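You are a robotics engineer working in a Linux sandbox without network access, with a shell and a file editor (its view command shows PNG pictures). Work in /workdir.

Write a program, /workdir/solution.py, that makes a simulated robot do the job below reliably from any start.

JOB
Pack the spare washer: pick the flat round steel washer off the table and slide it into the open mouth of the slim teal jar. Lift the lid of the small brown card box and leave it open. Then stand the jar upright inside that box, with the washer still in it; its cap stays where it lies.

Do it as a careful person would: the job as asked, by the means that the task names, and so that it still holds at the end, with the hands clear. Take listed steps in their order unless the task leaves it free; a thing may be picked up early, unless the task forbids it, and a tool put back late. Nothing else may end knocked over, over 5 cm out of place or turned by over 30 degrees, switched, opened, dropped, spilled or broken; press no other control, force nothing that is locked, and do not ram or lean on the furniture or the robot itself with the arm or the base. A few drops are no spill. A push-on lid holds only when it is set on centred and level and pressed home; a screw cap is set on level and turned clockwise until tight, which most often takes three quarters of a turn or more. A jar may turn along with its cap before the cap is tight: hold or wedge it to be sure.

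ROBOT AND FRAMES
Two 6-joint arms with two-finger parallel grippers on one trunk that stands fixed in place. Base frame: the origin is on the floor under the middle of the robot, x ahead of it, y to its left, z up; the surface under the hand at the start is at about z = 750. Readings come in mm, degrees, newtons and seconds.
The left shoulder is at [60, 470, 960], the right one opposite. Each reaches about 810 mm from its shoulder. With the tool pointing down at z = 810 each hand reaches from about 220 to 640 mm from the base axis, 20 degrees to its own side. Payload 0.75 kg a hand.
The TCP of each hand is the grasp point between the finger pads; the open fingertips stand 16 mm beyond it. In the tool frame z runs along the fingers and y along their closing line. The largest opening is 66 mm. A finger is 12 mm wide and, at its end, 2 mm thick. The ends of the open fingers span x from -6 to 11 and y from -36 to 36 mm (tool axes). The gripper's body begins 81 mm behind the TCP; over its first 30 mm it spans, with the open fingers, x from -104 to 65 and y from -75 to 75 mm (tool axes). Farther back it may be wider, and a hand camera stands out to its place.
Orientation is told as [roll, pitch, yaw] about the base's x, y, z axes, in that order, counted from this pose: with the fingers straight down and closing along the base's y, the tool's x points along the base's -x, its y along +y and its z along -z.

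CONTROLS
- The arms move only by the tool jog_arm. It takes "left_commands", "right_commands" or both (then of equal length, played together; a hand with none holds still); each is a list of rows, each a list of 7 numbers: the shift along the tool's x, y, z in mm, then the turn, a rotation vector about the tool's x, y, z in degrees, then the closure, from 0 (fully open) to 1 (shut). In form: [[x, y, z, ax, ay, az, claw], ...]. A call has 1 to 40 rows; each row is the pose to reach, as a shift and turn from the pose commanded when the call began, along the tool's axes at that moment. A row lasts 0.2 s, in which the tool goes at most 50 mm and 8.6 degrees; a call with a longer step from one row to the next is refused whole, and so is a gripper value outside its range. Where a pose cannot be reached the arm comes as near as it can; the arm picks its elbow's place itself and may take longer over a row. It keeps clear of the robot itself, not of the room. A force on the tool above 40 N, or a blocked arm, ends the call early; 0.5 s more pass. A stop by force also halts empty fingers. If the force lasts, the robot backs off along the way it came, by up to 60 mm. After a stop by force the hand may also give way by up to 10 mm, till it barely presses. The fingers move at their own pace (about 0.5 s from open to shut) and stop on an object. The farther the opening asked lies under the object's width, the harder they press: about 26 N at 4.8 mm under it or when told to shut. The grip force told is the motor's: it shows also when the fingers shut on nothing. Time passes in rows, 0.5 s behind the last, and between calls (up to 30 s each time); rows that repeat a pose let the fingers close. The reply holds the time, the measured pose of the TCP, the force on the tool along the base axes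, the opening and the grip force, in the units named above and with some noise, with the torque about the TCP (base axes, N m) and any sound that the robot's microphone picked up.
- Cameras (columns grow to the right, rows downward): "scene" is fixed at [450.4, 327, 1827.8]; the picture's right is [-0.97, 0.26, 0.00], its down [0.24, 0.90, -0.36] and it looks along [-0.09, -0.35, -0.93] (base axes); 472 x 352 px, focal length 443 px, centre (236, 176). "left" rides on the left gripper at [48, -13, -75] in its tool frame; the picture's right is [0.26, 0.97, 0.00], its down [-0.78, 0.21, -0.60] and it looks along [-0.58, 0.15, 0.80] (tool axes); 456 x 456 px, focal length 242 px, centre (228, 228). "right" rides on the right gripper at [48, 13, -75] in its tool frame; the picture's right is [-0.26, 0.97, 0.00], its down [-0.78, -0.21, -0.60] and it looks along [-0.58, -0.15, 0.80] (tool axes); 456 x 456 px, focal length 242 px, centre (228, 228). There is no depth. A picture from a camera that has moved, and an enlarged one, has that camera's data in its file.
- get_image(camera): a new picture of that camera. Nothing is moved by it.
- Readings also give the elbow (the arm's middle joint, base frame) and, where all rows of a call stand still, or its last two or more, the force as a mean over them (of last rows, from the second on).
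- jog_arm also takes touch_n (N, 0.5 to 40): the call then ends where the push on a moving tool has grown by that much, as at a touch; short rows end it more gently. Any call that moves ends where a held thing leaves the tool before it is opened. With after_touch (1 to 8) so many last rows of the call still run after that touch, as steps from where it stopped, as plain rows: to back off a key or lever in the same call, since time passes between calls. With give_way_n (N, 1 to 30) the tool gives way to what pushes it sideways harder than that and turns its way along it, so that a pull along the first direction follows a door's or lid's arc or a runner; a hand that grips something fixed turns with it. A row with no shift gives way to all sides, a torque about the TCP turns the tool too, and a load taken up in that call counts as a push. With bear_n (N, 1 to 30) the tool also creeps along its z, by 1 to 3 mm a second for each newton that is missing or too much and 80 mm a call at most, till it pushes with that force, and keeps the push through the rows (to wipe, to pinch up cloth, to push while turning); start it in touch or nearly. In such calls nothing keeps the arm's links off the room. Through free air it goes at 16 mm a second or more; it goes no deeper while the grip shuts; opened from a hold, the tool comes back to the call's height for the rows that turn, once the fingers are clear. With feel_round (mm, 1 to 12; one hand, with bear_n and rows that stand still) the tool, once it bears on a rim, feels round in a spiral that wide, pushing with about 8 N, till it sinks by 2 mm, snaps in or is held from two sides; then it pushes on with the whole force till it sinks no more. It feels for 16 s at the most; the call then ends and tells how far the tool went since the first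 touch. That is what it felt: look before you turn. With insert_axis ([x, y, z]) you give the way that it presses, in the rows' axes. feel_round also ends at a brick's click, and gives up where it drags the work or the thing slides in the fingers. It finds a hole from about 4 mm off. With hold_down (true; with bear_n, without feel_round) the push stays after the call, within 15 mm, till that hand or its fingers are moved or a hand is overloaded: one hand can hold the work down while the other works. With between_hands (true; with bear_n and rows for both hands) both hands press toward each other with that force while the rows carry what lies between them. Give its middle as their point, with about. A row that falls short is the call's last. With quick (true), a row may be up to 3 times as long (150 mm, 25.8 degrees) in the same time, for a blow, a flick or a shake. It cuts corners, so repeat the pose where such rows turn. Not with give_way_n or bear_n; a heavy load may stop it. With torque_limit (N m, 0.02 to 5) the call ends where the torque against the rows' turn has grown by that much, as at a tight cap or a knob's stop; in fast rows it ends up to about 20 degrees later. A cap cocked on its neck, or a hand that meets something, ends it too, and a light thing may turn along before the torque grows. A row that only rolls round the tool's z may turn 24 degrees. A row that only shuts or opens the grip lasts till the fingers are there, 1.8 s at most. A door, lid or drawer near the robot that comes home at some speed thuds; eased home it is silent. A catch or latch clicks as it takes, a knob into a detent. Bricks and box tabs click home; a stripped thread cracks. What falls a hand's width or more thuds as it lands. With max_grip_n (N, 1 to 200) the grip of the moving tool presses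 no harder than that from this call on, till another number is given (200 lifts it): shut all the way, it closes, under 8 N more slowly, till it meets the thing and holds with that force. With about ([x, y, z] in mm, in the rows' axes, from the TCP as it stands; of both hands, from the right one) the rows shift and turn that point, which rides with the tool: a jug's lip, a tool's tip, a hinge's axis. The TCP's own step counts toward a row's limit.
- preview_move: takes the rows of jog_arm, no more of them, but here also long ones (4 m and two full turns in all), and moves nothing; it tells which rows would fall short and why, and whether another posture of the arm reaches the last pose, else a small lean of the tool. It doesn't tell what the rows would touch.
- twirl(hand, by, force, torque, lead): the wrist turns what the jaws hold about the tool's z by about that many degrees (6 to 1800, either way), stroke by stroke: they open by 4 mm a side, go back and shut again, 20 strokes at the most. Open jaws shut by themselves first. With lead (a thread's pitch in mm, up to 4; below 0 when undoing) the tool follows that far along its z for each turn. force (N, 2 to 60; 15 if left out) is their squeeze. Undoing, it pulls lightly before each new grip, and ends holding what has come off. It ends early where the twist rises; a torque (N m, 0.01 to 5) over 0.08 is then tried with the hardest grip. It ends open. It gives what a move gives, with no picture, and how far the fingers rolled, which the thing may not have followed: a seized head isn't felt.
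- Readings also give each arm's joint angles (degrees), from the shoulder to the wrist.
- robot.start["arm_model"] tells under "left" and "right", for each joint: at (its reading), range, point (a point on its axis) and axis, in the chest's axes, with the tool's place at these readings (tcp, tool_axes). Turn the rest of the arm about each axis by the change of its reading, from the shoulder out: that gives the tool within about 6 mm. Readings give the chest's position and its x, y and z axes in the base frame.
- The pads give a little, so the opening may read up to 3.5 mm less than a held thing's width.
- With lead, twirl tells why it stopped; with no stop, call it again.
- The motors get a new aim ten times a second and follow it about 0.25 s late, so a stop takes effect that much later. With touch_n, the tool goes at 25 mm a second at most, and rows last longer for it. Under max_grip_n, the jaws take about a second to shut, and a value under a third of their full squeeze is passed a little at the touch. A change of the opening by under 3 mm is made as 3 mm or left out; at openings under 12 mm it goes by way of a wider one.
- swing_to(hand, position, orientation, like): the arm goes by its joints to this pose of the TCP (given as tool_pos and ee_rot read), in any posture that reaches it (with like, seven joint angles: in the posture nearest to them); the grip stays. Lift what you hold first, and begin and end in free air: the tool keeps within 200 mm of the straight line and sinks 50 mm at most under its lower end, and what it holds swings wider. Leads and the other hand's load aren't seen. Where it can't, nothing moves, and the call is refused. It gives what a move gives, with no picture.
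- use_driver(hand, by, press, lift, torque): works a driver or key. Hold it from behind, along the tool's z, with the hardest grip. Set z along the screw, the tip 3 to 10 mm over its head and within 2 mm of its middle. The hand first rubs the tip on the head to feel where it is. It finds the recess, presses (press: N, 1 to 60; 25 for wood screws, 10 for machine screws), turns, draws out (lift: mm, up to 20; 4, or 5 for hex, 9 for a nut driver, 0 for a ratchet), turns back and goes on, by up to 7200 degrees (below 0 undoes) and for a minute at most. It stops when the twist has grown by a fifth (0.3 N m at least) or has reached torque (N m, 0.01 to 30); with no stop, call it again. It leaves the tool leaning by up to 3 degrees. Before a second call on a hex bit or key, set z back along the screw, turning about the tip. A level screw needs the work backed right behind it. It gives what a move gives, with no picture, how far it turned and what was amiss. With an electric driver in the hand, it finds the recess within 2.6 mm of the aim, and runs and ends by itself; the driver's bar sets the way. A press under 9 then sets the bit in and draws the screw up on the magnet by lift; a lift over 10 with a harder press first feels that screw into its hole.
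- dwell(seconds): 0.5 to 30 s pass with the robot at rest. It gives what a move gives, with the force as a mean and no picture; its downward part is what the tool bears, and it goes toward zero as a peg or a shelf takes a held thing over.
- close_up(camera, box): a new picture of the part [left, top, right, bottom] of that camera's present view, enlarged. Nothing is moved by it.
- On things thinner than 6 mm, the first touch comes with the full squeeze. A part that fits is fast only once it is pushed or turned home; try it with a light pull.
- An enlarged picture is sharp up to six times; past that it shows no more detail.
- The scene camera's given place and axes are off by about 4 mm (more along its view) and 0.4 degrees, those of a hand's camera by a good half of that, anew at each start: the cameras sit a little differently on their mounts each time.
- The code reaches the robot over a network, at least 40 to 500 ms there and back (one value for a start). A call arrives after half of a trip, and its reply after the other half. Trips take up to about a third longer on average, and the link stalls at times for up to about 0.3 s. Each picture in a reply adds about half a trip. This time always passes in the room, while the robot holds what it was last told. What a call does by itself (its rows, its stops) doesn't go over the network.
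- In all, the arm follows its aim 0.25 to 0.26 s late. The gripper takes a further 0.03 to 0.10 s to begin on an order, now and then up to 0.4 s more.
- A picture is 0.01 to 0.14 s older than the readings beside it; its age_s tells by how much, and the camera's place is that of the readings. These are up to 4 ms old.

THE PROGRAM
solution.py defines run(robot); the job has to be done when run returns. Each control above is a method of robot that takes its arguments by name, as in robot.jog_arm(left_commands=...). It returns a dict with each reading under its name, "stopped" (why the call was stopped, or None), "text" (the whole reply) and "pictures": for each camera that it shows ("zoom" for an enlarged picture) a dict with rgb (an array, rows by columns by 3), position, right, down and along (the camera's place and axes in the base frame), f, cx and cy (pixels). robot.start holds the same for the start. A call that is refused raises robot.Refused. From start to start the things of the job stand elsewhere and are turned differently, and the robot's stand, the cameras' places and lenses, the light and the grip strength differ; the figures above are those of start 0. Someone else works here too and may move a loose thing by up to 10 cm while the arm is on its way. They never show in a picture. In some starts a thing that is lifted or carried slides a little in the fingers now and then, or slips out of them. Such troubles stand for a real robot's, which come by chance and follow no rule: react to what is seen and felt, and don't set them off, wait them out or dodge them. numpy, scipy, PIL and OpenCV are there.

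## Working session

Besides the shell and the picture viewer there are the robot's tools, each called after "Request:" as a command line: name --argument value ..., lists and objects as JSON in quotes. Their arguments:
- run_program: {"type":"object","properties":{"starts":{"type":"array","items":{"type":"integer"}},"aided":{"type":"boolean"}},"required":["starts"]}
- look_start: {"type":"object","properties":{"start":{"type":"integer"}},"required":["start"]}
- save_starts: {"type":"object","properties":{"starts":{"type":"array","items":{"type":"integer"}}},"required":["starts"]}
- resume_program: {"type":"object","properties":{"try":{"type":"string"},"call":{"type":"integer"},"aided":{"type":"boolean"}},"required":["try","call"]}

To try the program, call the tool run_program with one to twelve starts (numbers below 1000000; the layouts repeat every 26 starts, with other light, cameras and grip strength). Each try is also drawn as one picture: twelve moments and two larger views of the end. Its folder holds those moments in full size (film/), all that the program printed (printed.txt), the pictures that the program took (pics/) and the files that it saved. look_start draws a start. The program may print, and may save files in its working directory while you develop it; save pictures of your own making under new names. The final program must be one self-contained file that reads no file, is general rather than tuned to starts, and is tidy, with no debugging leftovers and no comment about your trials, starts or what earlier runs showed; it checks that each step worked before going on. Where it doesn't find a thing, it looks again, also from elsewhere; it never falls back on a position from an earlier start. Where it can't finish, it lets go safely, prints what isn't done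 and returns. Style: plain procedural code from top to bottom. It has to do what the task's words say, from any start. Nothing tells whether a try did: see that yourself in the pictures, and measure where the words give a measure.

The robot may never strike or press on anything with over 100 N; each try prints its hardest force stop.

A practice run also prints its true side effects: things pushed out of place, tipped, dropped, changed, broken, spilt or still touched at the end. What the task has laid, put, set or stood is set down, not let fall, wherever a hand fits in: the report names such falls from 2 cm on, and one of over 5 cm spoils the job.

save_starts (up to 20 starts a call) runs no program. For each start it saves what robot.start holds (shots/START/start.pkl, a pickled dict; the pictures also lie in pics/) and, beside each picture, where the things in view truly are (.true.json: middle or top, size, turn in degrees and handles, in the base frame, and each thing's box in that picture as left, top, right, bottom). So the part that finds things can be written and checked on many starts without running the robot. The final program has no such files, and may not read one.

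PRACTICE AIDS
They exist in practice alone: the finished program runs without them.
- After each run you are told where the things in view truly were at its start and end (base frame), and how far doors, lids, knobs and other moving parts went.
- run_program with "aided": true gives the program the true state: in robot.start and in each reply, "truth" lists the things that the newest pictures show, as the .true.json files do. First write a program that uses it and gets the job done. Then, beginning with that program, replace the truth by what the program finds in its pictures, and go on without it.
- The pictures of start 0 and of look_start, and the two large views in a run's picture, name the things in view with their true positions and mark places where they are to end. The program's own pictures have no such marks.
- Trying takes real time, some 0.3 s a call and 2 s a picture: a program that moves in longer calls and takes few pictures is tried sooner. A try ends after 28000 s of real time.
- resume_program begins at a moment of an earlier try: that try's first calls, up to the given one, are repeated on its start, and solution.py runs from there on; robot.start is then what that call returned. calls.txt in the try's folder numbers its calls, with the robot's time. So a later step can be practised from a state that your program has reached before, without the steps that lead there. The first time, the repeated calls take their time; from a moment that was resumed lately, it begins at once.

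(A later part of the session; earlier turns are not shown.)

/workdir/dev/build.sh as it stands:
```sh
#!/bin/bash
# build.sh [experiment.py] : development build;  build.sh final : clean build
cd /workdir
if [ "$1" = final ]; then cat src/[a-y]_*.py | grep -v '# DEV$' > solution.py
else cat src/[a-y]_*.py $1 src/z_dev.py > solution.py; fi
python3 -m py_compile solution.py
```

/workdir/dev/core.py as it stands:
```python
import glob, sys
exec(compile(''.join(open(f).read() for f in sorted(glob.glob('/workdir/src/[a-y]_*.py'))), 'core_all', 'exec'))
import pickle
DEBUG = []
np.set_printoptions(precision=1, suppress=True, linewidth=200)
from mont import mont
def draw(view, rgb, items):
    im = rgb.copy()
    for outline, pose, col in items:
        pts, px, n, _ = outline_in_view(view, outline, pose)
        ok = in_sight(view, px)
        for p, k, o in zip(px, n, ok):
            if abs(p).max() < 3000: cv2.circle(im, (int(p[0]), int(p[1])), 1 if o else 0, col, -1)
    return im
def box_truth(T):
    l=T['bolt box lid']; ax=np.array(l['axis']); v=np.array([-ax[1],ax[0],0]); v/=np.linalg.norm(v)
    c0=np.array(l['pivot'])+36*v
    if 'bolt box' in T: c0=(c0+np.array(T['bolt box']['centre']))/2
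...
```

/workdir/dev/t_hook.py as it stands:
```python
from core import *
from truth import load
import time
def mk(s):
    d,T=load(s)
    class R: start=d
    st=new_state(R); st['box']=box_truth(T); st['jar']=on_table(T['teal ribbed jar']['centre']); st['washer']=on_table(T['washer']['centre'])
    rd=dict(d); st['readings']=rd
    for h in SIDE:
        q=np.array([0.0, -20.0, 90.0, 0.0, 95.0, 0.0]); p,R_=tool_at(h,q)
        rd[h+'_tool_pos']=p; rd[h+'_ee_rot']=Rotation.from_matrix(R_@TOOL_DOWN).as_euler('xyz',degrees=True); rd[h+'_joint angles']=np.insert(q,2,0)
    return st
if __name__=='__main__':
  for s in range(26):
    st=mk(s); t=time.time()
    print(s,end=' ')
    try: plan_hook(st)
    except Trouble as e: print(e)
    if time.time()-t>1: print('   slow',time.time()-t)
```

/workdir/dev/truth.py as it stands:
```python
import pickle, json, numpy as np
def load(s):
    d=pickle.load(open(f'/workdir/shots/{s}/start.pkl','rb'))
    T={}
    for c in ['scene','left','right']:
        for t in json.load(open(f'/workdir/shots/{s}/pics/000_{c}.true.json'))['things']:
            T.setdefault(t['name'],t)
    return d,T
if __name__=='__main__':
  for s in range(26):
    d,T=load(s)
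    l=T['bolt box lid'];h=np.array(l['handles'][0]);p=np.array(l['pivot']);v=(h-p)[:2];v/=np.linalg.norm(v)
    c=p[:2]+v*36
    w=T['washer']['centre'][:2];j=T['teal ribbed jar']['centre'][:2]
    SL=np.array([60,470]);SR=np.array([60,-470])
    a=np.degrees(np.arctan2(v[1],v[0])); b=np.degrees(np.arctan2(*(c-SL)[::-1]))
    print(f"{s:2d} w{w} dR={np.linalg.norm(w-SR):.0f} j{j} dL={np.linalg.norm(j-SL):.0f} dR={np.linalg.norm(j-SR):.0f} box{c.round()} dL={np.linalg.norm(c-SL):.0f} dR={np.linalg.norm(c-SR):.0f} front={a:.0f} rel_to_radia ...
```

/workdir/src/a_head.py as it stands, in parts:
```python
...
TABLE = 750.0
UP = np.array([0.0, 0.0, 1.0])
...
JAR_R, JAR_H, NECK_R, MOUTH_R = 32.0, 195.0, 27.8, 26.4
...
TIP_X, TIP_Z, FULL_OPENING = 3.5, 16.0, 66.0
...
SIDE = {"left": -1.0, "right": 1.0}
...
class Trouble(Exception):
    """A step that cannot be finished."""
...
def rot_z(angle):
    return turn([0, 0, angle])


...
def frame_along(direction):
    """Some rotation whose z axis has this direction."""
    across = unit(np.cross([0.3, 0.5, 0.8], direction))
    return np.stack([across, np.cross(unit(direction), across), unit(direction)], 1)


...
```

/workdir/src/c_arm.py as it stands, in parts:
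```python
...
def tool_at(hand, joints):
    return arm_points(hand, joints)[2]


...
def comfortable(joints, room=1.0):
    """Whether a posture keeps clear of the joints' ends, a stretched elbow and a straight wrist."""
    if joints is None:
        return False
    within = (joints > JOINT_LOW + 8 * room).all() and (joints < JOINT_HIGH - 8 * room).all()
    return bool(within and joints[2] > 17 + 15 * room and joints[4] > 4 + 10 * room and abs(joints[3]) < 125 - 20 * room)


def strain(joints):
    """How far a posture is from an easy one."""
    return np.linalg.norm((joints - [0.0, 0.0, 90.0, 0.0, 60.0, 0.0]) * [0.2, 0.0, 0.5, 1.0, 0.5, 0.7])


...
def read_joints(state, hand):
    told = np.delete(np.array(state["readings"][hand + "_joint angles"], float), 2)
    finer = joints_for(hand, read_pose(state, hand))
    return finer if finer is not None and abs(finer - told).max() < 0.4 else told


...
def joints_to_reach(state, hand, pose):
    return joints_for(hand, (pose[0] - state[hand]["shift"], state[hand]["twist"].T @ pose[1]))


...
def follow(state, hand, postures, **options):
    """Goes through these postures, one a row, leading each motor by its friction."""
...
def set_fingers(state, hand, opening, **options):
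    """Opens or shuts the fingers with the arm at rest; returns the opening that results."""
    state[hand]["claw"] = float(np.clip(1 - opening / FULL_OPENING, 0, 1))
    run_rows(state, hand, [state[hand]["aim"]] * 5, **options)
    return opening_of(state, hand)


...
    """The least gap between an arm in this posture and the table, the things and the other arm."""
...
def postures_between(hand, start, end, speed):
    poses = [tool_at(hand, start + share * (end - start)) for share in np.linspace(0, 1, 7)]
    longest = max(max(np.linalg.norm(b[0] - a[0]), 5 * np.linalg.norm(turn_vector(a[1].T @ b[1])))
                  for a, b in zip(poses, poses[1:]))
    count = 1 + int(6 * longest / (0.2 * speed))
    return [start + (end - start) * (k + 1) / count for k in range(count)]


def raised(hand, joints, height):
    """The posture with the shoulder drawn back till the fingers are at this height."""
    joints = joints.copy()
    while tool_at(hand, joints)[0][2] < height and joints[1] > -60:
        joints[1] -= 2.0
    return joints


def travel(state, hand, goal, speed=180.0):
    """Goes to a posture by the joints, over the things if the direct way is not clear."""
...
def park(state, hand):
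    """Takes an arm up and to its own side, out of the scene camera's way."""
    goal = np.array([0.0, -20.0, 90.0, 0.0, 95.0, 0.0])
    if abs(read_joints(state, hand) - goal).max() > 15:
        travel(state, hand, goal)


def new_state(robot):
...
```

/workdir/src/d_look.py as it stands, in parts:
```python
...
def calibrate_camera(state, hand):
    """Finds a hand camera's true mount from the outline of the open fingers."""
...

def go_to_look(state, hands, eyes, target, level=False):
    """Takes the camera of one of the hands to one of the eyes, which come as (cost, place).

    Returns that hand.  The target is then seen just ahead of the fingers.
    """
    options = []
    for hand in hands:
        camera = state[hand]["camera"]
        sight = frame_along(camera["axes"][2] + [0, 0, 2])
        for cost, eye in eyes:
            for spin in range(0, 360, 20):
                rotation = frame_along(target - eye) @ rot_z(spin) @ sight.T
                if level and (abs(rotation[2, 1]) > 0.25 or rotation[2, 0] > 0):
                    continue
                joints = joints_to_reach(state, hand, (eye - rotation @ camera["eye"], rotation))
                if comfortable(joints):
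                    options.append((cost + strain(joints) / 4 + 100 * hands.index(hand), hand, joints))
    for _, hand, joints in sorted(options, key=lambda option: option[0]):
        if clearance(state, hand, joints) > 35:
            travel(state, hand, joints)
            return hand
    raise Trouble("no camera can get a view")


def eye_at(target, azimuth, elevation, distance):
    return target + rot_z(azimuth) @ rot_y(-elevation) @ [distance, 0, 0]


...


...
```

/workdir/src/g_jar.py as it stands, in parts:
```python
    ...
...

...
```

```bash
        view = take_view(state, name, corners_of(thing, (*on_table(place), *lid)), 45 if lid else 15)
        for yaw in np.arange(0, 360, 20.0) if lid else [0.0]:
            guess = *on_table(place, yaw), *lid
            pose, share = align([view], OUTLINES[thing], guess, guess[0], [20, 20, 3 * tilt, tilt, tilt, 12, 5 * any(lid)],
                                search=25 if lid else 10, reach=3 if thing == "washer" else 8)
            if share > best_share:
                best, best_share = (*on_table(pose[0], heading(pose[1][:, 0])), *lid), share
                kept = view, thing, guess, pose, share, "search " + name  # DEV
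        if best_share > 0.75:
            break
    best and note(*kept)  # DEV
    return best


def free_hands(state):
    return [hand for hand in SIDE if not holds(state, hand)]


def find_from_above(state, thing):
    """Looks for a thing with the scene camera, if need be with the arms out of its way."""
    found = search_view(state, "scene", thing, 0.75)
    if found is None:
        for hand in free_hands(state):
            park(state, hand)
        found = search_view(state, "scene", thing)
    if found is not None:
        state[thing] = found
    return found is not None


def find_with_hands(state, thing):
    """Looks over the table with the hands' cameras."""
    for x, y in ((330, -220), (560, -220), (400, 20), (620, 20), (360, 260), (600, 260)):
        target = np.array([x, y, TABLE])
        eyes = [(90 - elevation, eye_at(target, azimuth, elevation, 400))
                for elevation in (80, 65, 50) for azimuth in range(120, 241, 30)]
        try:
            hand = go_to_look(state, free_hands(state), eyes, target)
        except Trouble:
            continue
        found = search_view(state, hand, thing)
        park(state, hand)
        if found is not None:
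            state[thing] = found
            return
    raise Trouble("the %s is nowhere to be seen" % thing)


def find(state, thing):
    if not find_from_above(state, thing):
        find_with_hands(state, thing)
E
cat >> src/c_arm.py <<'E'


def holds(state, hand):
    """Whether the fingers are told to shut and stand apart on something."""
    return state[hand]["claw"] == 1.0 and opening_of(state, hand) > 12
E
cat > src/e_washer.py <<'E'


# ---------------------------------------------------------------- the washer

def tips_at(point, rotation, tip_x=TIP_X):
    """The tool's pose with the middle between the fingertips at a point."""
    return point - rotation @ [tip_x, 0, TIP_Z], rotation


def plan_reach(state, hands, point, heights, best_pitch, without):
    """The hand and its rotation that reach these heights over a point most easily and keep clear."""
    options = [(100 * hands.index(hand) + abs(swing) + 3 * abs(pitch - best_pitch) + abs(spin) / 3, hand, swing, pitch, spin)
               for hand in hands for swing in range(-60, 61, 20) for pitch in range(0, 81, 5)
               for spin in ((0,) if pitch else range(-120, 121, 30))]
    for room in (1.0, 0.4):
        for _, hand, swing, pitch, spin in sorted(options):
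            rotation = hand_down(heading(point - shoulder_of(hand)) + swing + spin, pitch)
            postures = [joints_to_reach(state, hand, tips_at(point + height * UP, rotation)) for height in heights]
            if all(comfortable(joints, room) and clearance(dict(state, **{without: None}), hand, joints, False) > 25 * room
                   for joints in postures):
                print("reach", hand, swing, pitch, spin, room)  # DEV
                return hand, rotation
    raise Trouble("no hand can reach the %s" % without)


def pick_up_washer(state):
    """Pinches the washer by its rim, with the fingertips on the table; returns the hand."""
    hand, rotation = plan_reach(state, ["right", "left"], state["washer"][0], (110, 50, -4), 0, "washer")
    low_corner = TIP_X + min(3.5, -20 * rotation[2, 0])

    def over(height):
        return tips_at(state["washer"][0] + height * UP, rotation, low_corner)

    travel(state, hand, joints_to_reach(state, hand, over(110)))
    fix_on(state, hand, "washer", first=True)
    settle(state, hand, over(50), 3.0)
    fix_on(state, hand, "washer")
    set_fingers(state, hand, 42)
    for _ in range(3):
        settle_on(state, hand, "washer", over(10), 1.5)
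        glide(state, hand, [over(-4)], 20)
        fix_on(state, hand, "washer")
        miss = placed(hand_pose(state, hand), [low_corner, 0, TIP_Z]) - state["washer"][0]
        print("washer miss", miss @ rot_z(heading(rotation[:, 1]) - 90))  # DEV
        if abs(miss @ np.cross(UP, rotation[:, 1])) < 2.0 and abs(miss @ rotation[:, 1]) < 6 and miss[2] < 2.0:
            break
    set_fingers(state, hand, 0)
    glide(state, hand, [over(30)], 30)
    if not holds(state, hand):
        raise Trouble("the washer was not caught")


def slide_washer_in(state, hand):
    """Lowers the washer into the jar's mouth and lets it go there."""
    _, rotation = plan_reach(state, [hand], state["jar"][0] + JAR_H * UP, (60, 25, -5), 20, "jar")

    def over(height):
        return tips_at(state["jar"][0] + (JAR_H + height) * UP, rotation)

    travel(state, hand, joints_to_reach(state, hand, over(60)), 120)
    fix_on(state, hand, "jar", first=True)
    settle_on(state, hand, "jar", over(25), 2.0)
    glide(state, hand, [over(-5 - 6 * rotation[2, 0])], 30)
    if not holds(state, hand):
        raise Trouble("the washer slipped out of the fingers")
    set_fingers(state, hand, 32)
    glide(state, hand, [over(60)])
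    set_fingers(state, hand, FULL_OPENING)


def washer_in_jar(state):
    """Looks down into the jar."""
    mouth = state["jar"][0] + JAR_H * UP
    hand = go_to_look(state, ["right", "left"], [(height / 10, mouth + height * UP) for height in (130, 150)], mouth)
    fix_on(state, hand, "jar", first=True)
    position, rotation = hand_pose(state, hand)
    aside = (state["jar"][0] - camera_now(state, hand)["eye"]) * [1, 1, 0]
    settle(state, hand, (position + aside, rotation))
    fix_on(state, hand, "jar")
    view = take_view(state, hand, placed(state["jar"], circle(JAR_R, 0.0, np.arange(0, 360, 45.0))[0]), 5)
    note(view, "jar", state["jar"], state["jar"], 0, "inside")  # DEV
    return True


def put_washer_in_jar(state):
    find(state, "jar")
    if state["box"] is None:
        find(state, "box")
    if len(free_hands(state)) == 2:
        if not find_from_above(state, "washer"):
            if washer_in_jar(state):
                return
            find_with_hands(state, "washer")
        pick_up_washer(state)
    slide_washer_in(state, next(hand for hand in SIDE if holds(state, hand)))
    if not washer_in_jar(state):
        raise Trouble("the washer is not seen in the jar")
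E
python3 - <<'E'
p='/workdir/src/c_arm.py'; s=open(p).read()
s=s.replace('''def clearance(state, hand, joints):
    """The least gap between an arm in this posture and the table, the things and the other arm."""''','''def clearance(state, hand, joints, table=True):
    """The least gap between an arm in this posture and the table, the things and the other arm."""''')
s=s.replace('''    ground = TABLE + CLUTTER_H * (balls[:, 1] + balls[:, 3] > WORK_AREA[1][1])
''','''    ground = np.where(balls[:, 1] + balls[:, 3] > WORK_AREA[1][1], TABLE + CLUTTER_H, TABLE if table else 0.0)
''')
open(p,'w').write(s)
E
cat > src/f_lid.py <<'E'


# ---------------------------------------------------------------- the lid

def view_box(state, hands):
    """Takes a camera to where it sees a long wall of the box from aslant; returns its hand."""
    box = state["box"]
    middle = box[0] + BOX_H / 2 * UP
    eyes = [(abs(aside) / 3 + distance / 20, eye_at(middle, heading(box[1][:, 0]) + wall + aside, 45, distance))
            for wall in (0, 180) for aside in range(-60, 61, 15) for distance in (240, 320)]
    clear = [(cost, eye) for cost, eye in eyes
             if gap_to_jar(np.column_stack([np.linspace(eye, middle, 12), np.linspace(10, 60, 12)]), state["jar"]) > 0]
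    return go_to_look(state, hands, clear, middle)


def turned_round(box):
    """The shut box the other way round under the same lid."""
    return placed(box, [LID_LENGTH - 2 * BOX_X, 0, 0]), rot_z(180) @ box[1], box[2]


def find_front(state):
    """Settles which long wall of the shut box is its front: that one bears a white label."""
    hand = view_box(state, ["left", "right"])
    ways, tcp = [state["box"], turned_round(state["box"])], hand_pose(state, hand)[0]
    view = take_view(state, hand, corners_of("box", ways[0]), 45)
    fits = [align([view], box_outline, way, tcp, [20, 20, 20, 3, 3, 4], search=45, reach=8) for way in ways]
    [note(view, "box", way, *fit, "front") for way, fit in zip(ways, fits)]  # DEV
    seen, share = max(fits, key=lambda fit: fit[1])
    if share < 0.6:
        raise Trouble("the box is not where it was seen")
    facing = np.sign(seen_from(seen, view["eye"])[0])
    wall = [[[facing * BOX_X, y, z] for y in range(-20, 21, 4)] for z in range(10, 27, 4)]
    lid = [[[x, y, BOX_H] for y in range(-40, 41, 10)] for x in range(-20, 21, 10)]
    wall, lid = (np.median(sample(view["maps"], project(view, placed(seen, part))) @ WARM) for part in (wall, lid))
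    print("label", wall, lid)  # DEV
    for way, (seen, _) in zip(ways, fits):
        if (seen_from(seen, view["eye"])[0] > 0) == (wall < lid - 0.2):
            state["box"] = way
            correct_hand(state, hand, "box", seen)


def hook_rotation(azimuth, lean, side):
    """The hand leaning back toward an azimuth, with the finger on this side as the lower one."""
    y, _, z = (rot_z(azimuth) @ rot_y(lean) * [side, 1, -1]).T
    return np.stack([np.cross(y, z), y, z], 1)


def hook_path(box, hand, azimuth, lean, more_lean, side):
    """Poses in which one open finger hooks under the lid's overhang and swings the lid up.

    The azimuth counts from the box's front; from far aside the finger takes the lid's corner.
    The point of the finger that meets the lid follows the lid's arc, so the box is not dragged.
    The poses are: two to look from, the entry, those along the arc, and one clear of the lid.
    """
    tip = np.array([TIP_X, side * FULL_OPENING / 2, TIP_Z])
    face = np.array([[x + widening * back, side * 0.085 * back, -back]
                     for x, widening in ((-5.1, -0.34), (5.2, 0.2)) for back in np.arange(40.0)])
    across = np.sign(azimuth) * (BOX_Y - 12) if abs(azimuth) > 40 else 0.0
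    face = face @ hook_rotation(azimuth, lean, side).T + [0, across, 0]
    face = face[abs(face[:, 1]) < BOX_Y + 1]
    hooked = np.array([BOX_X + 1.5 - face[:, 0].min(), across, 0])
    face[:, 0] += hooked[0]
    under = face[face[:, 0] < LID_LENGTH - BOX_X]
    contact = under[np.argmax(under[:, 2])]
    to_tip = hooked - contact
    angles = np.linspace(max(box[2] - 10, -4.0), LID_OPEN - (12 if across else 8), 14)
    tip_meets_lid = heading([-to_tip[0], -to_tip[2]])
    arc = [(lid_point(contact[0] + BOX_X, contact[1], 0, angle) + rot_y(-max(0, angle - tip_meets_lid)) @ to_tip,
            hook_rotation(azimuth, lean + more_lean * (angle / LID_OPEN) ** 2, side)) for angle in angles]
    inward = unit(seen_from(box, shoulder_of(hand)) * [1, 1, 0])
    before = [(arc[0][0] + [12, 0, 0] + offset, arc[0][1]) for offset in (100 * UP + 35 * inward, 35 * UP, 0)]
    after = arc[-1][0] + [20, 0, 0] - 35 * arc[-1][1][:, 2], arc[-1][1]
    return [(placed(box, point - rotation @ tip), box[1] @ rotation) for point, rotation in before + arc + [after]]


def plan_hook(state):
    """The hand and the way to hook the lid that come most from its front and keep clear."""
    options = [(abs(azimuth) + 1.5 * abs(lean - 42) + more / 2 + 40 * (hand == "right"), hand, azimuth, lean, more, side)
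               for hand in SIDE for azimuth in (0, -20, 20, -40, 40, -60, 60, -75, 75, -90, 90)
               for lean in range(30 if abs(azimuth) > 40 else 24, 61, 6) for more in (0, 24) for side in (-1, 1)
               if np.linalg.norm(state["box"][0] - shoulder_of(hand)) < 880]
    for room in (1.0, 0.4):
        found = []
        for cost, hand, *way in sorted(options):
            if found and cost > min(found)[0]:
                break
            path = hook_path(state["box"], hand, *way)
            if not all(comfortable(joints_to_reach(state, hand, path[k]), room) for k in (2, -2)):
                continue
            postures = [joints_to_reach(state, hand, pose) for pose in path]
            if (all(comfortable(joints, room) for joints in postures) and abs(np.diff(postures, axis=0)).max() < 60
                    and min(clearance(dict(state, box=None), hand, joints) for joints in postures) > 15 * room):
                found.append((cost + abs(postures[2][5]) / 20, hand, way))
        if found:
            print("hook", min(found), room)  # DEV
            return min(found)[1:]
    raise Trouble("no hand can reach under the lid")


def swing_lid_up(state):
    hand, way = plan_hook(state)
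    travel(state, hand, joints_to_reach(state, hand, hook_path(state["box"], hand, *way)[0]))
    fix_on(state, hand, "box", first=True)
    settle(state, hand, hook_path(state["box"], hand, *way)[1], 3.0)
    fix_on(state, hand, "box")
    settle_on(state, hand, "box", hook_path(state["box"], hand, *way)[2], 1.5, 40)
    path = hook_path(state["box"], hand, *way)
    settle(state, hand, path[3], 1.5, 20, tries=2)
    glide(state, hand, path[4:], 35)
    return hand


def measure_lid(state, hand):
    """Fits the box with its lid at any angle to a new view from a hand."""
    box, tcp = state["box"], hand_pose(state, hand)[0]
    view = take_view(state, hand, corners_of("box", (*box[:2], LID_OPEN)), 50)
    fits = [align([view], box_outline, (*box[:2], angle), tcp, [15, 15, 10, 2, 2, 6, 10], search=35, reach=10)
            for angle in range(0, int(LID_OPEN), 15)]
    seen, share = max(fits, key=lambda fit: fit[1])
    note(view, "box", box, seen, share, "lid")  # DEV
    if share < 0.6:
        raise Trouble("the box is not where it was seen")
    correct_hand(state, hand, "box", (*seen[:2], seen[2] if seen[2] > 4 else 0.0))


def open_lid(state):
    find(state, "jar")
    find(state, "box")
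    if state["box"][2] == 0:
        find_front(state)
    hand = swing_lid_up(state)
    measure_lid(state, view_box(state, [hand, other(hand)]))
    if state["box"][2] < 105:
        raise Trouble("the lid stands at only %.0f degrees" % state["box"][2])
E
cat > src/g_jar.py <<'E'


# ---------------------------------------------------------------- the jar
# While the jar is held, state["grip"] is its pose in the tool frame.

CARRY_HEIGHT, OVER_RIM, OVER_LID = 30.0, BOX_H + 14, BOX_H + LID_LENGTH + 15


def jar_in_hand(state, hand):
    pose = hand_pose(state, hand)
    return placed(pose, state["grip"][0]), pose[1] @ state["grip"][1]


def grip_for(pitch):
    """The jar's pose in the tool frame when the fingers lie on both sides of its neck."""
    rotation = hand_down(0, pitch).T
    return np.array([2.5, 0, 8]) - (JAR_H - 5) * rotation[:, 2], rotation


def holding_pose(hand, grip, foot):
    """The tool's pose that holds the jar upright over a point, pointing away from the shoulder."""
    axis = grip[1][:, 2]
    ahead = unit(np.cross([0, 1, 0], axis))
    rotation = rot_z(heading(foot - shoulder_of(hand))) @ np.array([ahead, np.cross(axis, ahead), axis])
    return foot - rotation @ grip[0], rotation


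def plan_grip(state):
    """The hand and the grip with which the jar can be both taken and stood in the box."""
    feet = [state["jar"][0], state["jar"][0] + OVER_RIM * UP, state["box"][0], state["box"][0] + (OVER_RIM + 15) * UP]
    for room in (1.5, 1.0, 0.4):
        for hand in SIDE:
            for pitch in sorted(range(10, 76, 5), key=lambda pitch: abs(pitch - 34)):
                if all(comfortable(joints_to_reach(state, hand, holding_pose(hand, grip_for(pitch), foot)), room)
                       for foot in feet):
                    print("grip", hand, pitch, room)  # DEV
                    return hand, grip_for(pitch)
    raise Trouble("no hand reaches both the jar and the box")


def pick_up_jar(state):
    hand, grip = plan_grip(state)

    def back(distance, higher=0.0):
        position, rotation = holding_pose(hand, grip, state["jar"][0])
        return position - distance * rotation[:, 2] + higher * UP, rotation

    park(state, other(hand))
    travel(state, hand, joints_to_reach(state, hand, back(100, 10)))
    fix_on(state, hand, "jar", first=True)
    settle_on(state, hand, "jar", back(45, 5), 2.0)
    settle_on(state, hand, "jar", back(0), 1.5, 30)
    opening = set_fingers(state, hand, 0)
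    print("jar opening", opening)  # DEV
    if abs(opening - 2 * NECK_R) > 6:
        raise Trouble("the fingers did not close on the jar's neck")
    pose = hand_pose(state, hand)
    state["grip"] = seen_from(pose, state["jar"][0]) * [1, 0, 1], pose[1].T
    state["jar_home"], state["jar"] = state["jar"], None


def gaps_to_box(box, feet):
    """The level gaps between a jar on these feet and the box's body, and its open lid."""
    local = seen_from(box, feet)[:, :2]
    return [np.linalg.norm(np.maximum(abs(local - [middle, 0]) - [half, BOX_Y], 0), axis=1) - JAR_R
            for middle, half in ((0, BOX_X), (-BOX_X - 32, 24))]


def carry(state, hand, feet, speed=60.0):
    """Carries the upright jar over these points."""
    glide(state, hand, [holding_pose(hand, state["grip"], foot) for foot in feet], speed)
    if not holds(state, hand):
        raise Trouble("the jar slipped out of the fingers")


def carry_beside_box(state, hand):
    """Carries the jar low to a place beside the box from which the lid is not in its way."""
    box, start = state["box"], jar_in_hand(state, hand)[0]
    options = []
    for azimuth in range(-90, 91, 15):
        beside = eye_at(box[0], heading(box[1][:, 0]) + azimuth, 0, 125) + 15 * box[1][:, 0]
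        for detour in [start] + [eye_at(box[0], angle, 0, 175) for angle in range(0, 360, 30)]:
            feet = np.vstack([np.linspace(start, detour, 8), np.linspace(detour, beside, 12)[1:]])
            feet[:, 2] = TABLE + CARRY_HEIGHT
            gaps = np.minimum(*gaps_to_box(box, feet))
            if gaps.min() > min(25, gaps[0] - 1):
                options.append((np.linalg.norm(np.diff(feet, axis=0), axis=1).sum() + abs(azimuth) / 4, feet))
    for _, feet in sorted(options, key=lambda option: option[0]):
        if all(comfortable(joints_to_reach(state, hand, holding_pose(hand, state["grip"], foot)), 0.4)
               for foot in [*feet, feet[-1] + (OVER_RIM - CARRY_HEIGHT) * UP]):
            return carry(state, hand, feet)
    raise Trouble("there is no way to carry the jar to the box")


def watch_box(state, hand, jar):
    """Takes a free hand's camera to where it looks along the box's long walls."""
    box = state["box"]
    middle = box[0] + 60 * UP
    eyes = []
    for azimuth in range(-140, 141, 10):
        for elevation in (25, 40):
            for distance in (260, 330, 400, 470):
                eye = eye_at(middle, heading(box[1][:, 0]) + azimuth, elevation, distance)
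                in_the_way = gap_to_jar(np.column_stack([np.linspace(eye, middle, 20), np.full(20, 10)]), jar) < 0
                eyes.append((0.5 * abs(abs(azimuth) - 85) + distance / 10 - elevation / 5 + 10 * in_the_way, eye))
    go_to_look(dict(state, jar=jar) | {}, [hand], eyes, middle, level=True)


def see_jar_at_box(state, hand, jar, first=False):
    """The jar's pose as it stands to the box in one view from a hand."""
    box, tcp = state["box"], hand_pose(state, hand)[0]
    doubt = 22 + 0.1 * np.linalg.norm(box[0] - tcp) if first else 10.0
    view = take_view(state, hand, np.vstack([corners_of("box", box), corners_of("jar", jar)]), doubt)
    tilt = 3.0 if first else 1.0
    box_view = dict(view, hidden=view["hidden"] | (cv2.dilate(view["maps"][..., 2], np.ones((7, 7))) > 0.25))
    seen_box, box_share = align([box_view], box_outline, box, tcp, [doubt / 2] * 3 + [tilt, tilt, 2 * tilt, 2], doubt, 8)
    note(box_view, "box", box, seen_box, box_share, "watch")  # DEV
    if box_share < 0.6:
        raise Trouble("the box is not where it was seen")
    for wall in walls_facing(seen_box, view["eye"]):
        hide(view, wall)
    guess = carried_over(jar, box, seen_box)
    seen_jar, jar_share = align([view], jar_outline, guess, placed(guess, [0, 0, JAR_H]),
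                                [doubt / 2] * 3 + [tilt, tilt, 0], doubt, 8)
    note(view, "jar", guess, seen_jar, jar_share, "watch")  # DEV
    if jar_share < 0.5:
        raise Trouble("the jar is not where it should be")
    correct_hand(state, hand, "box", seen_box)
    return carried_over(seen_jar, seen_box, state["box"])


def walls_facing(box, eye):
    """The corners of those walls and of the lid that show an eye their outer side."""
    x, y, z = seen_from(box, eye)
    walls = [block(*np.sign([x, x]) * BOX_X, -BOX_Y, BOX_Y, 0, BOX_H)] * int(abs(x) > BOX_X)
    walls += [block(-BOX_X, BOX_X, *np.sign([y, y]) * BOX_Y, 0, BOX_H)] * int(abs(y) > BOX_Y)
    if heading([x + BOX_X, z - BOX_H]) % 360 > box[2]:
        walls.append(box_parts(box[2])[1])
    return [placed(box, wall) for wall in walls]


def check_grip(state, hand, first=False):
    """Corrects the grip from a look with the other hand; returns the jar's foot in the box's frame."""
    jar, pose = see_jar_at_box(state, other(hand), jar_in_hand(state, hand), first), hand_pose(state, hand)
    state["grip"] = seen_from(pose, jar[0]), pose[1].T @ jar[1]
    print("   foot", seen_from(state["box"], jar[0]), "tilt", seen_from((0, state["box"][1]), jar[1][:, 2])[:2] * 57.3, true_foot())  # DEV
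    return seen_from(state["box"], jar[0]), tilt_of(jar[1])


def lower_into_box(state, hand):
    def to(x, z, speed):
        carry(state, hand, [placed(state["box"], [x, 0, z])], speed)

    check_grip(state, hand, first=True)
    foot = jar_in_hand(state, hand)[0]
    carry(state, hand, [foot + (TABLE + OVER_RIM + 4 - foot[2]) * UP], 40)
    to(8, OVER_RIM + 4, 50)
    check_grip(state, hand)
    for _ in range(4):
        for _ in range(6):
            to(0, BOX_H + 7, 20)
            foot, tilt = check_grip(state, hand)
            if abs(foot[0]) < 1.3 and abs(foot[1]) < 6 and tilt < 1.5:
                break
        to(0, BOX_H - 8, 20)
        foot, tilt = check_grip(state, hand)
        if foot[2] < BOX_H - 4 and abs(foot[0]) < 5:
            break
        to(0, OVER_RIM, 30)
    else:
        raise Trouble("the jar does not go into the box")
    to(0, 12, 25)
    check_grip(state, hand)
    to(0, -2, 15)
    foot, tilt = check_grip(state, hand)
    if foot[2] > 6:
        raise Trouble("the jar does not get to the floor of the box")


def let_go_of_jar(state, hand):
    state["jar"], state["grip"] = jar_in_hand(state, hand), None
    set_fingers(state, hand, FULL_OPENING)
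    position, rotation = hand_pose(state, hand)
    glide(state, hand, [(position - 25 * rotation[:, 2] + 15 * UP, rotation), (position - 80 * rotation[:, 2] + 30 * UP, rotation)], 40)


def stand_jar_in_box(state):
    find(state, "box")
    if len(free_hands(state)) == 2:
        find(state, "jar")
        pick_up_jar(state)
    hand = next(hand for hand in SIDE if holds(state, hand))
    carry_beside_box(state, hand)
    state["jar"] = jar_in_hand(state, hand)
    watch_box(state, other(hand))
    lower_into_box(state, hand)
    let_go_of_jar(state, hand)
    state["jar"] = see_jar_at_box(state, other(hand), state["jar"])
    foot = seen_from(state["box"], state["jar"][0])
    print("end", foot, tilt_of(state["jar"][1]), true_foot())  # DEV
    if abs(foot[0]) > 8 or abs(foot[1]) > BOX_Y - JAR_R + 5 or foot[2] > 10 or tilt_of(state["jar"][1]) > 5:
        raise Trouble("the jar does not stand in the box")
E
python3 - <<'E'
p='/workdir/src/g_jar.py'; s=open(p).read()
s=s.replace('def watch_box(state, hand, jar):','def watch_box(state, hand):').replace('''    box = state["box"]
    middle = box[0] + 60 * UP''','''    box, jar = state["box"], state["jar"]
    middle = box[0] + 60 * UP''').replace('go_to_look(dict(state, jar=jar) | {}, [hand]','go_to_look(state, [hand]')
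open(p,'w').write(s)
E
cat > src/h_run.py <<'E'


# ---------------------------------------------------------------- the job

def run(robot):
    state = new_state(robot)
    for hand in SIDE:
        calibrate_camera(state, hand)
        park(state, hand)
    put_washer_in_jar(state)
    park(state, "right")
    open_lid(state)
    stand_jar_in_box(state)
    for hand in SIDE:
        park(state, hand)
E
cat > src/z_dev.py <<'E'


import pickle, traceback
np.set_printoptions(precision=1, suppress=True, linewidth=200)
DEBUG, LOG = [], []
class Recorder:
    def __init__(self, robot): self._r = robot; self.start = robot.start; self.Refused = robot.Refused; self.n = 0; LOG.append(('start', {}, robot.start))
    def __getattr__(self, name):
        f = getattr(self._r, name)
        def call(**kw):
            r = f(**kw); self.n += 1
            LOG.append((name, kw, {k: v for k, v in r.items() if k != 'pictures'}))
            if r.get('stopped'): print('  call', self.n, 'stopped:', r['stopped'])
            for l in r['text'].split('\n'):
                if l.startswith('heard'): print('  call', self.n, l)
            return r
        return call
_make_view = make_view
def make_view(picture, *a):
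    v = _make_view(picture, *a); v['rgb'] = picture['rgb']; return v
def truth(name):
    for _, _, r in LOG[::-1]:
        for t in r.get('truth') or []:
            if t['name'] == name: return t
def true_foot():
    j, l = truth('teal ribbed jar'), truth('bolt box lid')
    if not (j and l): return ''
    ax = unit(np.array(l['axis'])); v = np.array([-ax[1], ax[0], 0])
    g = truth('spares box'); box = on_table(g['top'], heading(v))
    t = truth('teal jar')
    return 'true centre %s foot %s z %s tilt %s lid %s' % (seen_from(box, j['centre']), t and seen_from(box, t['top']), j['foot_top_z'], j['tilt'], l['now'])
def note(view, thing, before, after, share, tag):
    print('%2d c%d' % (len(DEBUG), len(LOG) - 1), tag, thing, round(share, 2), after[0] - before[0], turn_vector(after[1] @ before[1].T), *np.round(after[2:], 1))
    DEBUG.append(({k: v.copy() if k == 'hidden' else v for k, v in view.items() if k != 'maps'}, thing, before, after, tag, len(LOG) - 1))
def dev_dump():
    for n, (view, thing, before, after, tag, _) in enumerate(DEBUG):
        im = view['rgb'].copy()
        for pose, col in ((before, (0, 0, 255)), (after, (255, 0, 0))):
            _, px, _, _ = outline_in_view(view, OUTLINES[thing], pose)
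            for p, o in zip(px, in_sight(view, px)):
                if o: cv2.circle(im, (int(p[0]), int(p[1])), 1, col, -1)
        cv2.putText(im, '%d %s' % (n, tag), (4, im.shape[0] - 8), 0, .7, (255, 255, 0), 2)
        cv2.imwrite('fit_%02d.jpg' % n, im[..., ::-1])
    pickle.dump({'log': LOG, 'fits': DEBUG}, open('log.pkl', 'wb'))
_run = run
def run(robot):
    try: _run(Recorder(robot))
    finally: dev_dump()
E
dev/build.sh && cd dev && sed -i "s/return on_table(c0, heading(v))/return (*on_table(c0, heading(v)), 0.0)/" core.py && echo "def note(*a): pass" >> core.py && python3 t_hook.py
```

```text
0 hook (np.float64(13.650412143557354), 'left', [0, 42, 24, -1]) 1.0
1 hook (np.float64(0.8892874140956584), 'left', [0, 42, 0, -1]) 1.0
2 hook (np.float64(20.460530101188986), 'left', [0, 30, 0, -1]) 1.0
3 hook (np.float64(0.876352698157214), 'left', [0, 42, 0, -1]) 1.0
4 hook (np.float64(85.03496439289636), 'left', [-75, 36, 0, -1]) 1.0
5 hook (np.float64(20.84727195165594), 'left', [0, 30, 0, -1]) 1.0
6 hook (np.float64(0.9072540057315491), 'left', [0, 42, 0, 1]) 1.0
7 hook (np.float64(0.42121765912965214), 'left', [0, 42, 0, 1]) 1.0
8 hook (np.float64(75.83379934556902), 'left', [75, 42, 0, 1]) 1.0
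9 hook (np.float64(18.112782000888767), 'left', [0, 30, 0, 1]) 1.0
10 hook (np.float64(20.226191507860246), 'left', [-20, 42, 0, 1]) 1.0
11 hook (np.float64(21.239735088339312), 'left', [0, 30, 0, 1]) 1.0
12 hook (np.float64(60.575148999582154), 'left', [60, 42, 0, 1]) 1.0
13 hook (np.float64(0.1517508351574935), 'left', [0, 42, 0, 1]) 1.0
14 hook (np.float64(106.98933069760633), 'left', [90, 36, 0, -1]) 0.4
   slow 1.0241625308990479
15 hook (np.float64(1.5223366968882484), 'left', [0, 42, 0, -1]) 1.0
16 hook (np.float64(1.4121631577054812), 'left', [0, 42, 0, -1]) 1.0
17 hook (np.float64(33.51554962743481), 'left', [20, 42, 24, 1]) 1.0
18 hook (np.float64(9.317357329731482), 'left', [0, 48, 0, 1]) 1.0
19 hook (np.float64(72.20619092950017), 'left', [-60, 36, 0, 1]) 1.0
20 hook (np.float64(32.85405535769132), 'left', [-20, 42, 24, 1]) 1.0
21 hook (np.float64(0.3409861690354301), 'left', [0, 42, 0, 1]) 1.0
22 hook (np.float64(27.69491231779842), 'left', [0, 24, 0, -1]) 1.0
23 hook (np.float64(7.538495863996021), 'left', [0, 42, 0, 1]) 1.0
24 hook (np.float64(11.351972811341462), 'left', [0, 36, 0, 1]) 1.0
25 hook (np.float64(1.56640133124893), 'left', [0, 42, 0, -1]) 1.0
```

Request:
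run_program --starts '[6]' --aided true

```text
start 6: the program crashed; ended at 37 s after 30 calls; force stops 0; side effects: none; picture: runs/010_start6/film.png
truly, at the start (base frame, mm): washer middle [316.0, -213.0, 751.0], turned 92.0 degrees; teal jar top [380.0, 78.0, 754.0], turned -106.0 degrees; bolt box lid middle [536.0, 255.0, 801.0], turned to -0.0 degrees (shut 0.0, open 130.0); teal ribbed jar middle [380.0, 78.0, 847.0], turned -106.0 degrees; spares box top [538.0, 251.0, 754.0], turned -154.0 degrees
truly, at the end (base frame, mm): washer middle [381.0, 81.0, 755.0], turned 103.0 degrees; bolt box lid middle [536.0, 255.0, 801.0], turned to -0.0 degrees (shut 0.0, open 130.0); teal ribbed jar middle [380.0, 78.0, 847.0], turned -106.0 degrees; spares box top [538.0, 251.0, 754.0], turned -154.0 degrees; teal ribbed jar cap middle [600.0, 0.0, 760.0], turned -90.0 degrees; bolt box middle [538.0, 251.0, 775.0], turned -154.0 degrees
truly, parts that move: bolt box lid turns from 0 (shut) to 130 (open) degrees: -0 at the start, -0 to -0 on the way, -0 at the end
 0 c5 search scene jar 0.81 [ 3.2  3.6 -0.5] [-0.1 -0.4 -0. ]
 1 c7 search scene box 0.91 [10.   2.8  0.4] [-0.4  0.1 -3.3] 0.0
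 2 c9 search scene washer 1.0 [ 0.2  0.7 -0.1] [ 0. -0. -0.]
reach right 0 0 0 1.0
 3 c11 fix right washer 1.0 [ -0.8 -10.   -1.7] [-1.9  0.7  0. ]
 4 c13 fix right washer 0.99 [ 0.7 -0.7  0.9] [-0.4  0.5  0. ]
 5 c18 fix right washer 1.0 [ 0.3 -0.6  0.6] [-0.1  0.6  0. ]
 6 c20 fix right washer 0.96 [ 0.2 -0.   0. ] [ 0.1 -0.   0. ]
washer miss [ 1.5 -0.2  0.4]
reach right 0 30 0 1.0
 7 c24 fix right jar 0.84 [ 4.8  0.2 -4.2] [-0.6 -0.9  0. ]
 8 c26 fix right jar 0.72 [ 0.1 -1.4 -0.3] [-0.2  0.  -0. ]
  call 28 heard: thud
Traceback (most recent call last):
  File "solution.py", line 1373, in run
    try: _run(Recorder(robot))
         ~~~~^^^^^^^^^^^^^^^^^
  File "solution.py", line 1321, in run
    put_washer_in_jar(state)
    ~~~~~~~~~~~~~~~~~^^^^^^^
  File "solution.py", line 974, in put_washer_in_jar
    if not washer_in_jar(state):
           ~~~~~~~~~~~~~^^^^^^^
  File "solution.py", line 952, in washer_in_jar
    hand = go_to_look(state, ["right", "left"], [(height / 10, mouth + height * UP) for height in (130, 150)], mouth)
  File "solution.py", line 813, in go_to_look
    raise Trouble("no camera can get a view")
<run_path>.Trouble: no camera can get a view
```

```bash
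cd /workdir && python3 - <<'E'
p='src/d_look.py'; s=open(p).read()
a=s.index('def go_to_look'); b=s.index('def eye_at')
s=s[:a]+'''def posture_to_look(state, hand, eyes, target, sights=(2.0,), level=False):
    """The easiest clear posture with the hand's camera at one of the eyes, which come as (cost, place).

    The target is seen ahead of the fingers (sight 2), between their tips (0) or further back.
    """
    camera, options = state[hand]["camera"], []
    for sight in sights:
        line = frame_along(camera["axes"][2] + [0, 0, sight])
        for cost, eye in eyes:
            for spin in range(0, 360, 20):
                rotation = frame_along(target - eye) @ rot_z(spin) @ line.T
                if level and (abs(rotation[2, 1]) > 0.25 or rotation[2, 0] > 0):
                    continue
                joints = joints_to_reach(state, hand, (eye - rotation @ camera["eye"], rotation))
                if comfortable(joints):
                    options.append((cost + strain(joints) / 4, joints))
    ranked = (joints for _, joints in sorted(options, key=lambda option: option[0]))
    return next((joints for joints in ranked if clearance(state, hand, joints) > 25), None)


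def go_to_look(state, hands, eyes, target, **options):
    """Takes the first of these hands that can get the view to its place; returns that hand."""
    for hand in hands:
        joints = posture_to_look(state, hand, eyes, target, **options)
        if joints is not None:
            travel(state, hand, joints)
            return hand
        park(state, hand)
    raise Trouble("no camera can get a view")


'''+s[b:]
open(p,'w').write(s)
p='src/e_washer.py'; s=open(p).read()
s=s.replace('''["right", "left"], [(height / 10, mouth + height * UP) for height in (130, 150)], mouth)''','''["right", "left"], [(0, mouth + 145 * UP)], mouth, sights=(2.0, 0.0, -0.5))''')
open(p,'w').write(s)
E
dev/build.sh; cd dev; cat > t2.py <<'E'
from t_hook import *
for s in range(26):
    st=mk(s); m=st['jar'][0]+JAR_H*UP
    print(s,[posture_to_look(st,h,[(0,m+145*UP)],m,sights=(2,0,-.5)) for h in ('right','left')])
E
python3 t2.py
```

```text
0 [None, array([ 41.3,  26.5,  63.5,   4.2, 101.3,   5.8])]
1 [array([ 47.6,  46.2,  48.1,  52.5,  40.9, 102.5]), array([ 37.8,  43. ,  34.9,  12.1, 100.5,  84.3])]
2 [array([ 58.3,  53.5,  34.4,  37.9,  37.9, 121.7]), array([ 41.6,  34.3,  50.5,   4.4, 106.4,   6.6])]
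3 [None, array([ 39.5,  36. ,  47.4,   3.9, 107.9,   4.5])]
4 [array([ 48.7,  39.9,  40.6,  10.2, 106.3,  41.9]), array([52.5, 42.2, 44.2, 33.7, 78.9, 97.2])]
5 [array([53.8, 48.2, 44.4, 57.8, 53.2, 93.6]), array([ 45.9,  39.3,  41.5,   5.3, 110. ,  11.3])]
6 [array([49.9, 43.3, 53.6, 61.7, 54.4, 86.6]), array([ 43.3,  40.7,  39.1,  11. , 105.6,  49.9])]
7 [array([ 56.1,  48.9,  43. ,  15. ,  25.8, 148.4]), array([ 35.2,  37.8,  44.3,  11.8, 101. ,  61.2])]
8 [array([33.4, 35. , 57.1, 35.6, 77.9, 88.4]), array([ 46.3,  49.8,  41.2,  52. ,  45.6, 103. ])]
9 [None, array([ 32.2,  42.3,  36.2,  11.8, 105.1,  59.1])]
10 [array([ 55.4,  36.8,  54. ,  29.9,  66.8, 108.6]), array([ 51.4,  42.3,  36.2,   6.5, 111.8,  17.4])]
11 [None, array([ 36.9,  31.1,  55.9,   3.3, 104.6,   1.5])]
12 [array([ 50.5,  44.2,  32.7,  12.2, 101.6,  83.9]), array([46. , 41.9, 44.7, 36.6, 94. , 75.4])]
13 [None, array([ 35.1,  44.4,  32.2,   7.3, 113.2,  21.5])]
14 [array([37.2, 38.7, 50.7, 36.7, 89.6, 76.8]), array([ 47.8,  46.6,  36.2,  28.7,  74. , 112.4])]
15 [array([42.8, 44. , 41. , 36.4, 89.7, 83.9]), array([43.8, 40.3, 47.6, 35.5, 82.5, 88.9])]
16 [array([ 46.8,  40.2,  40.1,  10. , 106.8,  40. ]), array([ 54.5,  37.5,  52.8,  27.4,  64.3, 115. ])]
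17 [array([ 35. ,  41.2,  46.1,  29.2,  70.2, 110.1]), array([ 44.9,  46.2,  47.9,  38.7,  30.1, 120.6])]
18 [array([ 33.4,  46.2,  37. ,  29.2,  74.5, 110.6]), array([ 43.8,  53.1,  35. ,  34.5,  35.5, 125.7])]
19 [array([58.9, 38. , 44. , 12.1, 98.9, 71.6]), array([ 58.6,  40.7,  39.1,  10.5, 106.5,  45.1])]
20 [array([ 47. ,  49.9,  41.3,  50.4,  43.3, 105.5]), array([32.6, 40.8, 46.7, 36.6, 89.4, 80. ])]
21 [array([58.1, 37.3, 45.2, 12.1, 98.6, 70.7]), array([ 58.3,  44. ,  33.1,  10.7, 109.2,  45.4])]
22 [array([ 60.6,  37.5,  44.9,   5.6, 108.4,  12.7]), array([61.8, 42.8, 35.2, 12. , 99.5, 88.1])]
23 [array([40.5, 45.9, 37.6, 33.3, 80.8, 99.2]), array([ 41.4,  40.7,  47. ,  31.5,  73. , 104. ])]
24 [array([ 49.3,  44.1,  40.8,  30.9,  75. , 106. ]), array([ 43.6,  38.7,  42.8,  12.1, 100. ,  69.7])]
25 [array([ 47.6,  48. ,  44.7,  51.4,  41.8, 104.1]), array([ 37.2,  43.5,  34. ,  12.2, 101. ,  83.8])]
```

Request:
run_program --starts '[6]' --aided true

```text
start 6: the program crashed; ended at 24 s after 23 calls; force stops 0; side effects: none; picture: runs/011_start6/film.png
truly, at the start (base frame, mm): washer middle [316.0, -213.0, 751.0], turned 92.0 degrees; teal jar top [380.0, 78.0, 754.0], turned -106.0 degrees; bolt box lid middle [536.0, 255.0, 801.0], turned to -0.0 degrees (shut 0.0, open 130.0); teal ribbed jar middle [380.0, 78.0, 847.0], turned -106.0 degrees; spares box top [538.0, 251.0, 754.0], turned -154.0 degrees
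truly, at the end (base frame, mm): washer middle [336.0, -194.0, 751.0], turned 163.0 degrees; teal jar top [380.0, 78.0, 754.0], turned -106.0 degrees; bolt box lid middle [536.0, 255.0, 801.0], turned to -0.0 degrees (shut 0.0, open 130.0); teal ribbed jar middle [380.0, 78.0, 847.0], turned -106.0 degrees; spares box top [538.0, 251.0, 754.0], turned -154.0 degrees; teal ribbed jar cap middle [600.0, 0.0, 760.0], turned -90.0 degrees
truly, parts that move: bolt box lid turns from 0 (shut) to 130 (open) degrees: -0 at the start, -0 to -0 on the way, -0 at the end
 0 c5 search scene jar 0.81 [ 3.2  3.6 -0.5] [-0.1 -0.4  0. ]
 1 c7 search scene box 0.92 [10.   2.8  0.4] [-0.4  0.1 -3.3] 0.0
 2 c9 search scene washer 1.0 [ 0.2  0.7 -0.1] [ 0. -0. -0.]
reach right 0 0 0 1.0
 3 c11 fix right washer 1.0 [ -0.9 -10.3  -1.2] [-1.9  0.8  0. ]
 4 c13 fix right washer 1.0 [ 0.3 -0.4  0.7] [-0.6  0.6  0. ]
 5 c18 fix right washer 0.96 [ 0.4 -0.8  0.1] [-0.1  0.2  0. ]
 6 c20 fix right washer 0.96 [ 0.6 -0.   0.3] [ 0.4 -0.1  0. ]
washer miss [ 0.3 -0.7  0.7]
reach right 0 30 0 1.0
  call 23 stopped: stopped in row 5 (right hand): the held thing left the tool; the commanded pose is now the measured one
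Traceback (most recent call last):
  File "solution.py", line 1380, in run
    try: _run(Recorder(robot))
         ~~~~^^^^^^^^^^^^^^^^^
  File "solution.py", line 1328, in run
    put_washer_in_jar(state)
    ~~~~~~~~~~~~~~~~~^^^^^^^
  File "solution.py", line 980, in put_washer_in_jar
    slide_washer_in(state, next(hand for hand in SIDE if holds(state, hand)))
    ~~~~~~~~~~~~~~~^^^^^^^^^^^^^^^^^^^^^^^^^^^^^^^^^^^^^^^^^^^^^^^^^^^^^^^^^^
  File "solution.py", line 945, in slide_washer_in
    travel(state, hand, joints_to_reach(state, hand, over(60)), 120)
    ~~~~~~^^^^^^^^^^^^^^^^^^^^^^^^^^^^^^^^^^^^^^^^^^^^^^^^^^^^^^^^^^
  File "solution.py", line 649, in travel
    raise Trouble("the %s arm was stopped on its way" % hand)
<run_path>.Trouble: the right arm was stopped on its way
```

```bash
cd /workdir && cat > src/h_run.py <<'E'


# ---------------------------------------------------------------- the job

def back_off(state):
    """Takes the empty hands up and out of the way, so that a step can begin again."""
    for hand in free_hands(state):
        joints = read_joints(state, hand)
        higher = raised(hand, joints, min(tool_at(hand, joints)[0][2] + 70, TABLE + JAR_H + 90))
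        if higher[1] < joints[1]:
            follow(state, hand, postures_between(hand, joints, higher, 70))
        if state[hand]["claw"]:
            set_fingers(state, hand, FULL_OPENING)
    for hand in free_hands(state):
        park(state, hand)


def run(robot):
    state = new_state(robot)
    for hand in SIDE:
        calibrate_camera(state, hand)
    for step in (put_washer_in_jar, open_lid, stand_jar_in_box):
        for _ in range(5):
            try:
                back_off(state)
                step(state)
                break
            except (Trouble, robot.Refused) as trouble:
                print("Trouble:", trouble)
        else:
            return
    back_off(state)
E
dev/build.sh
```

```text
(no output)
```

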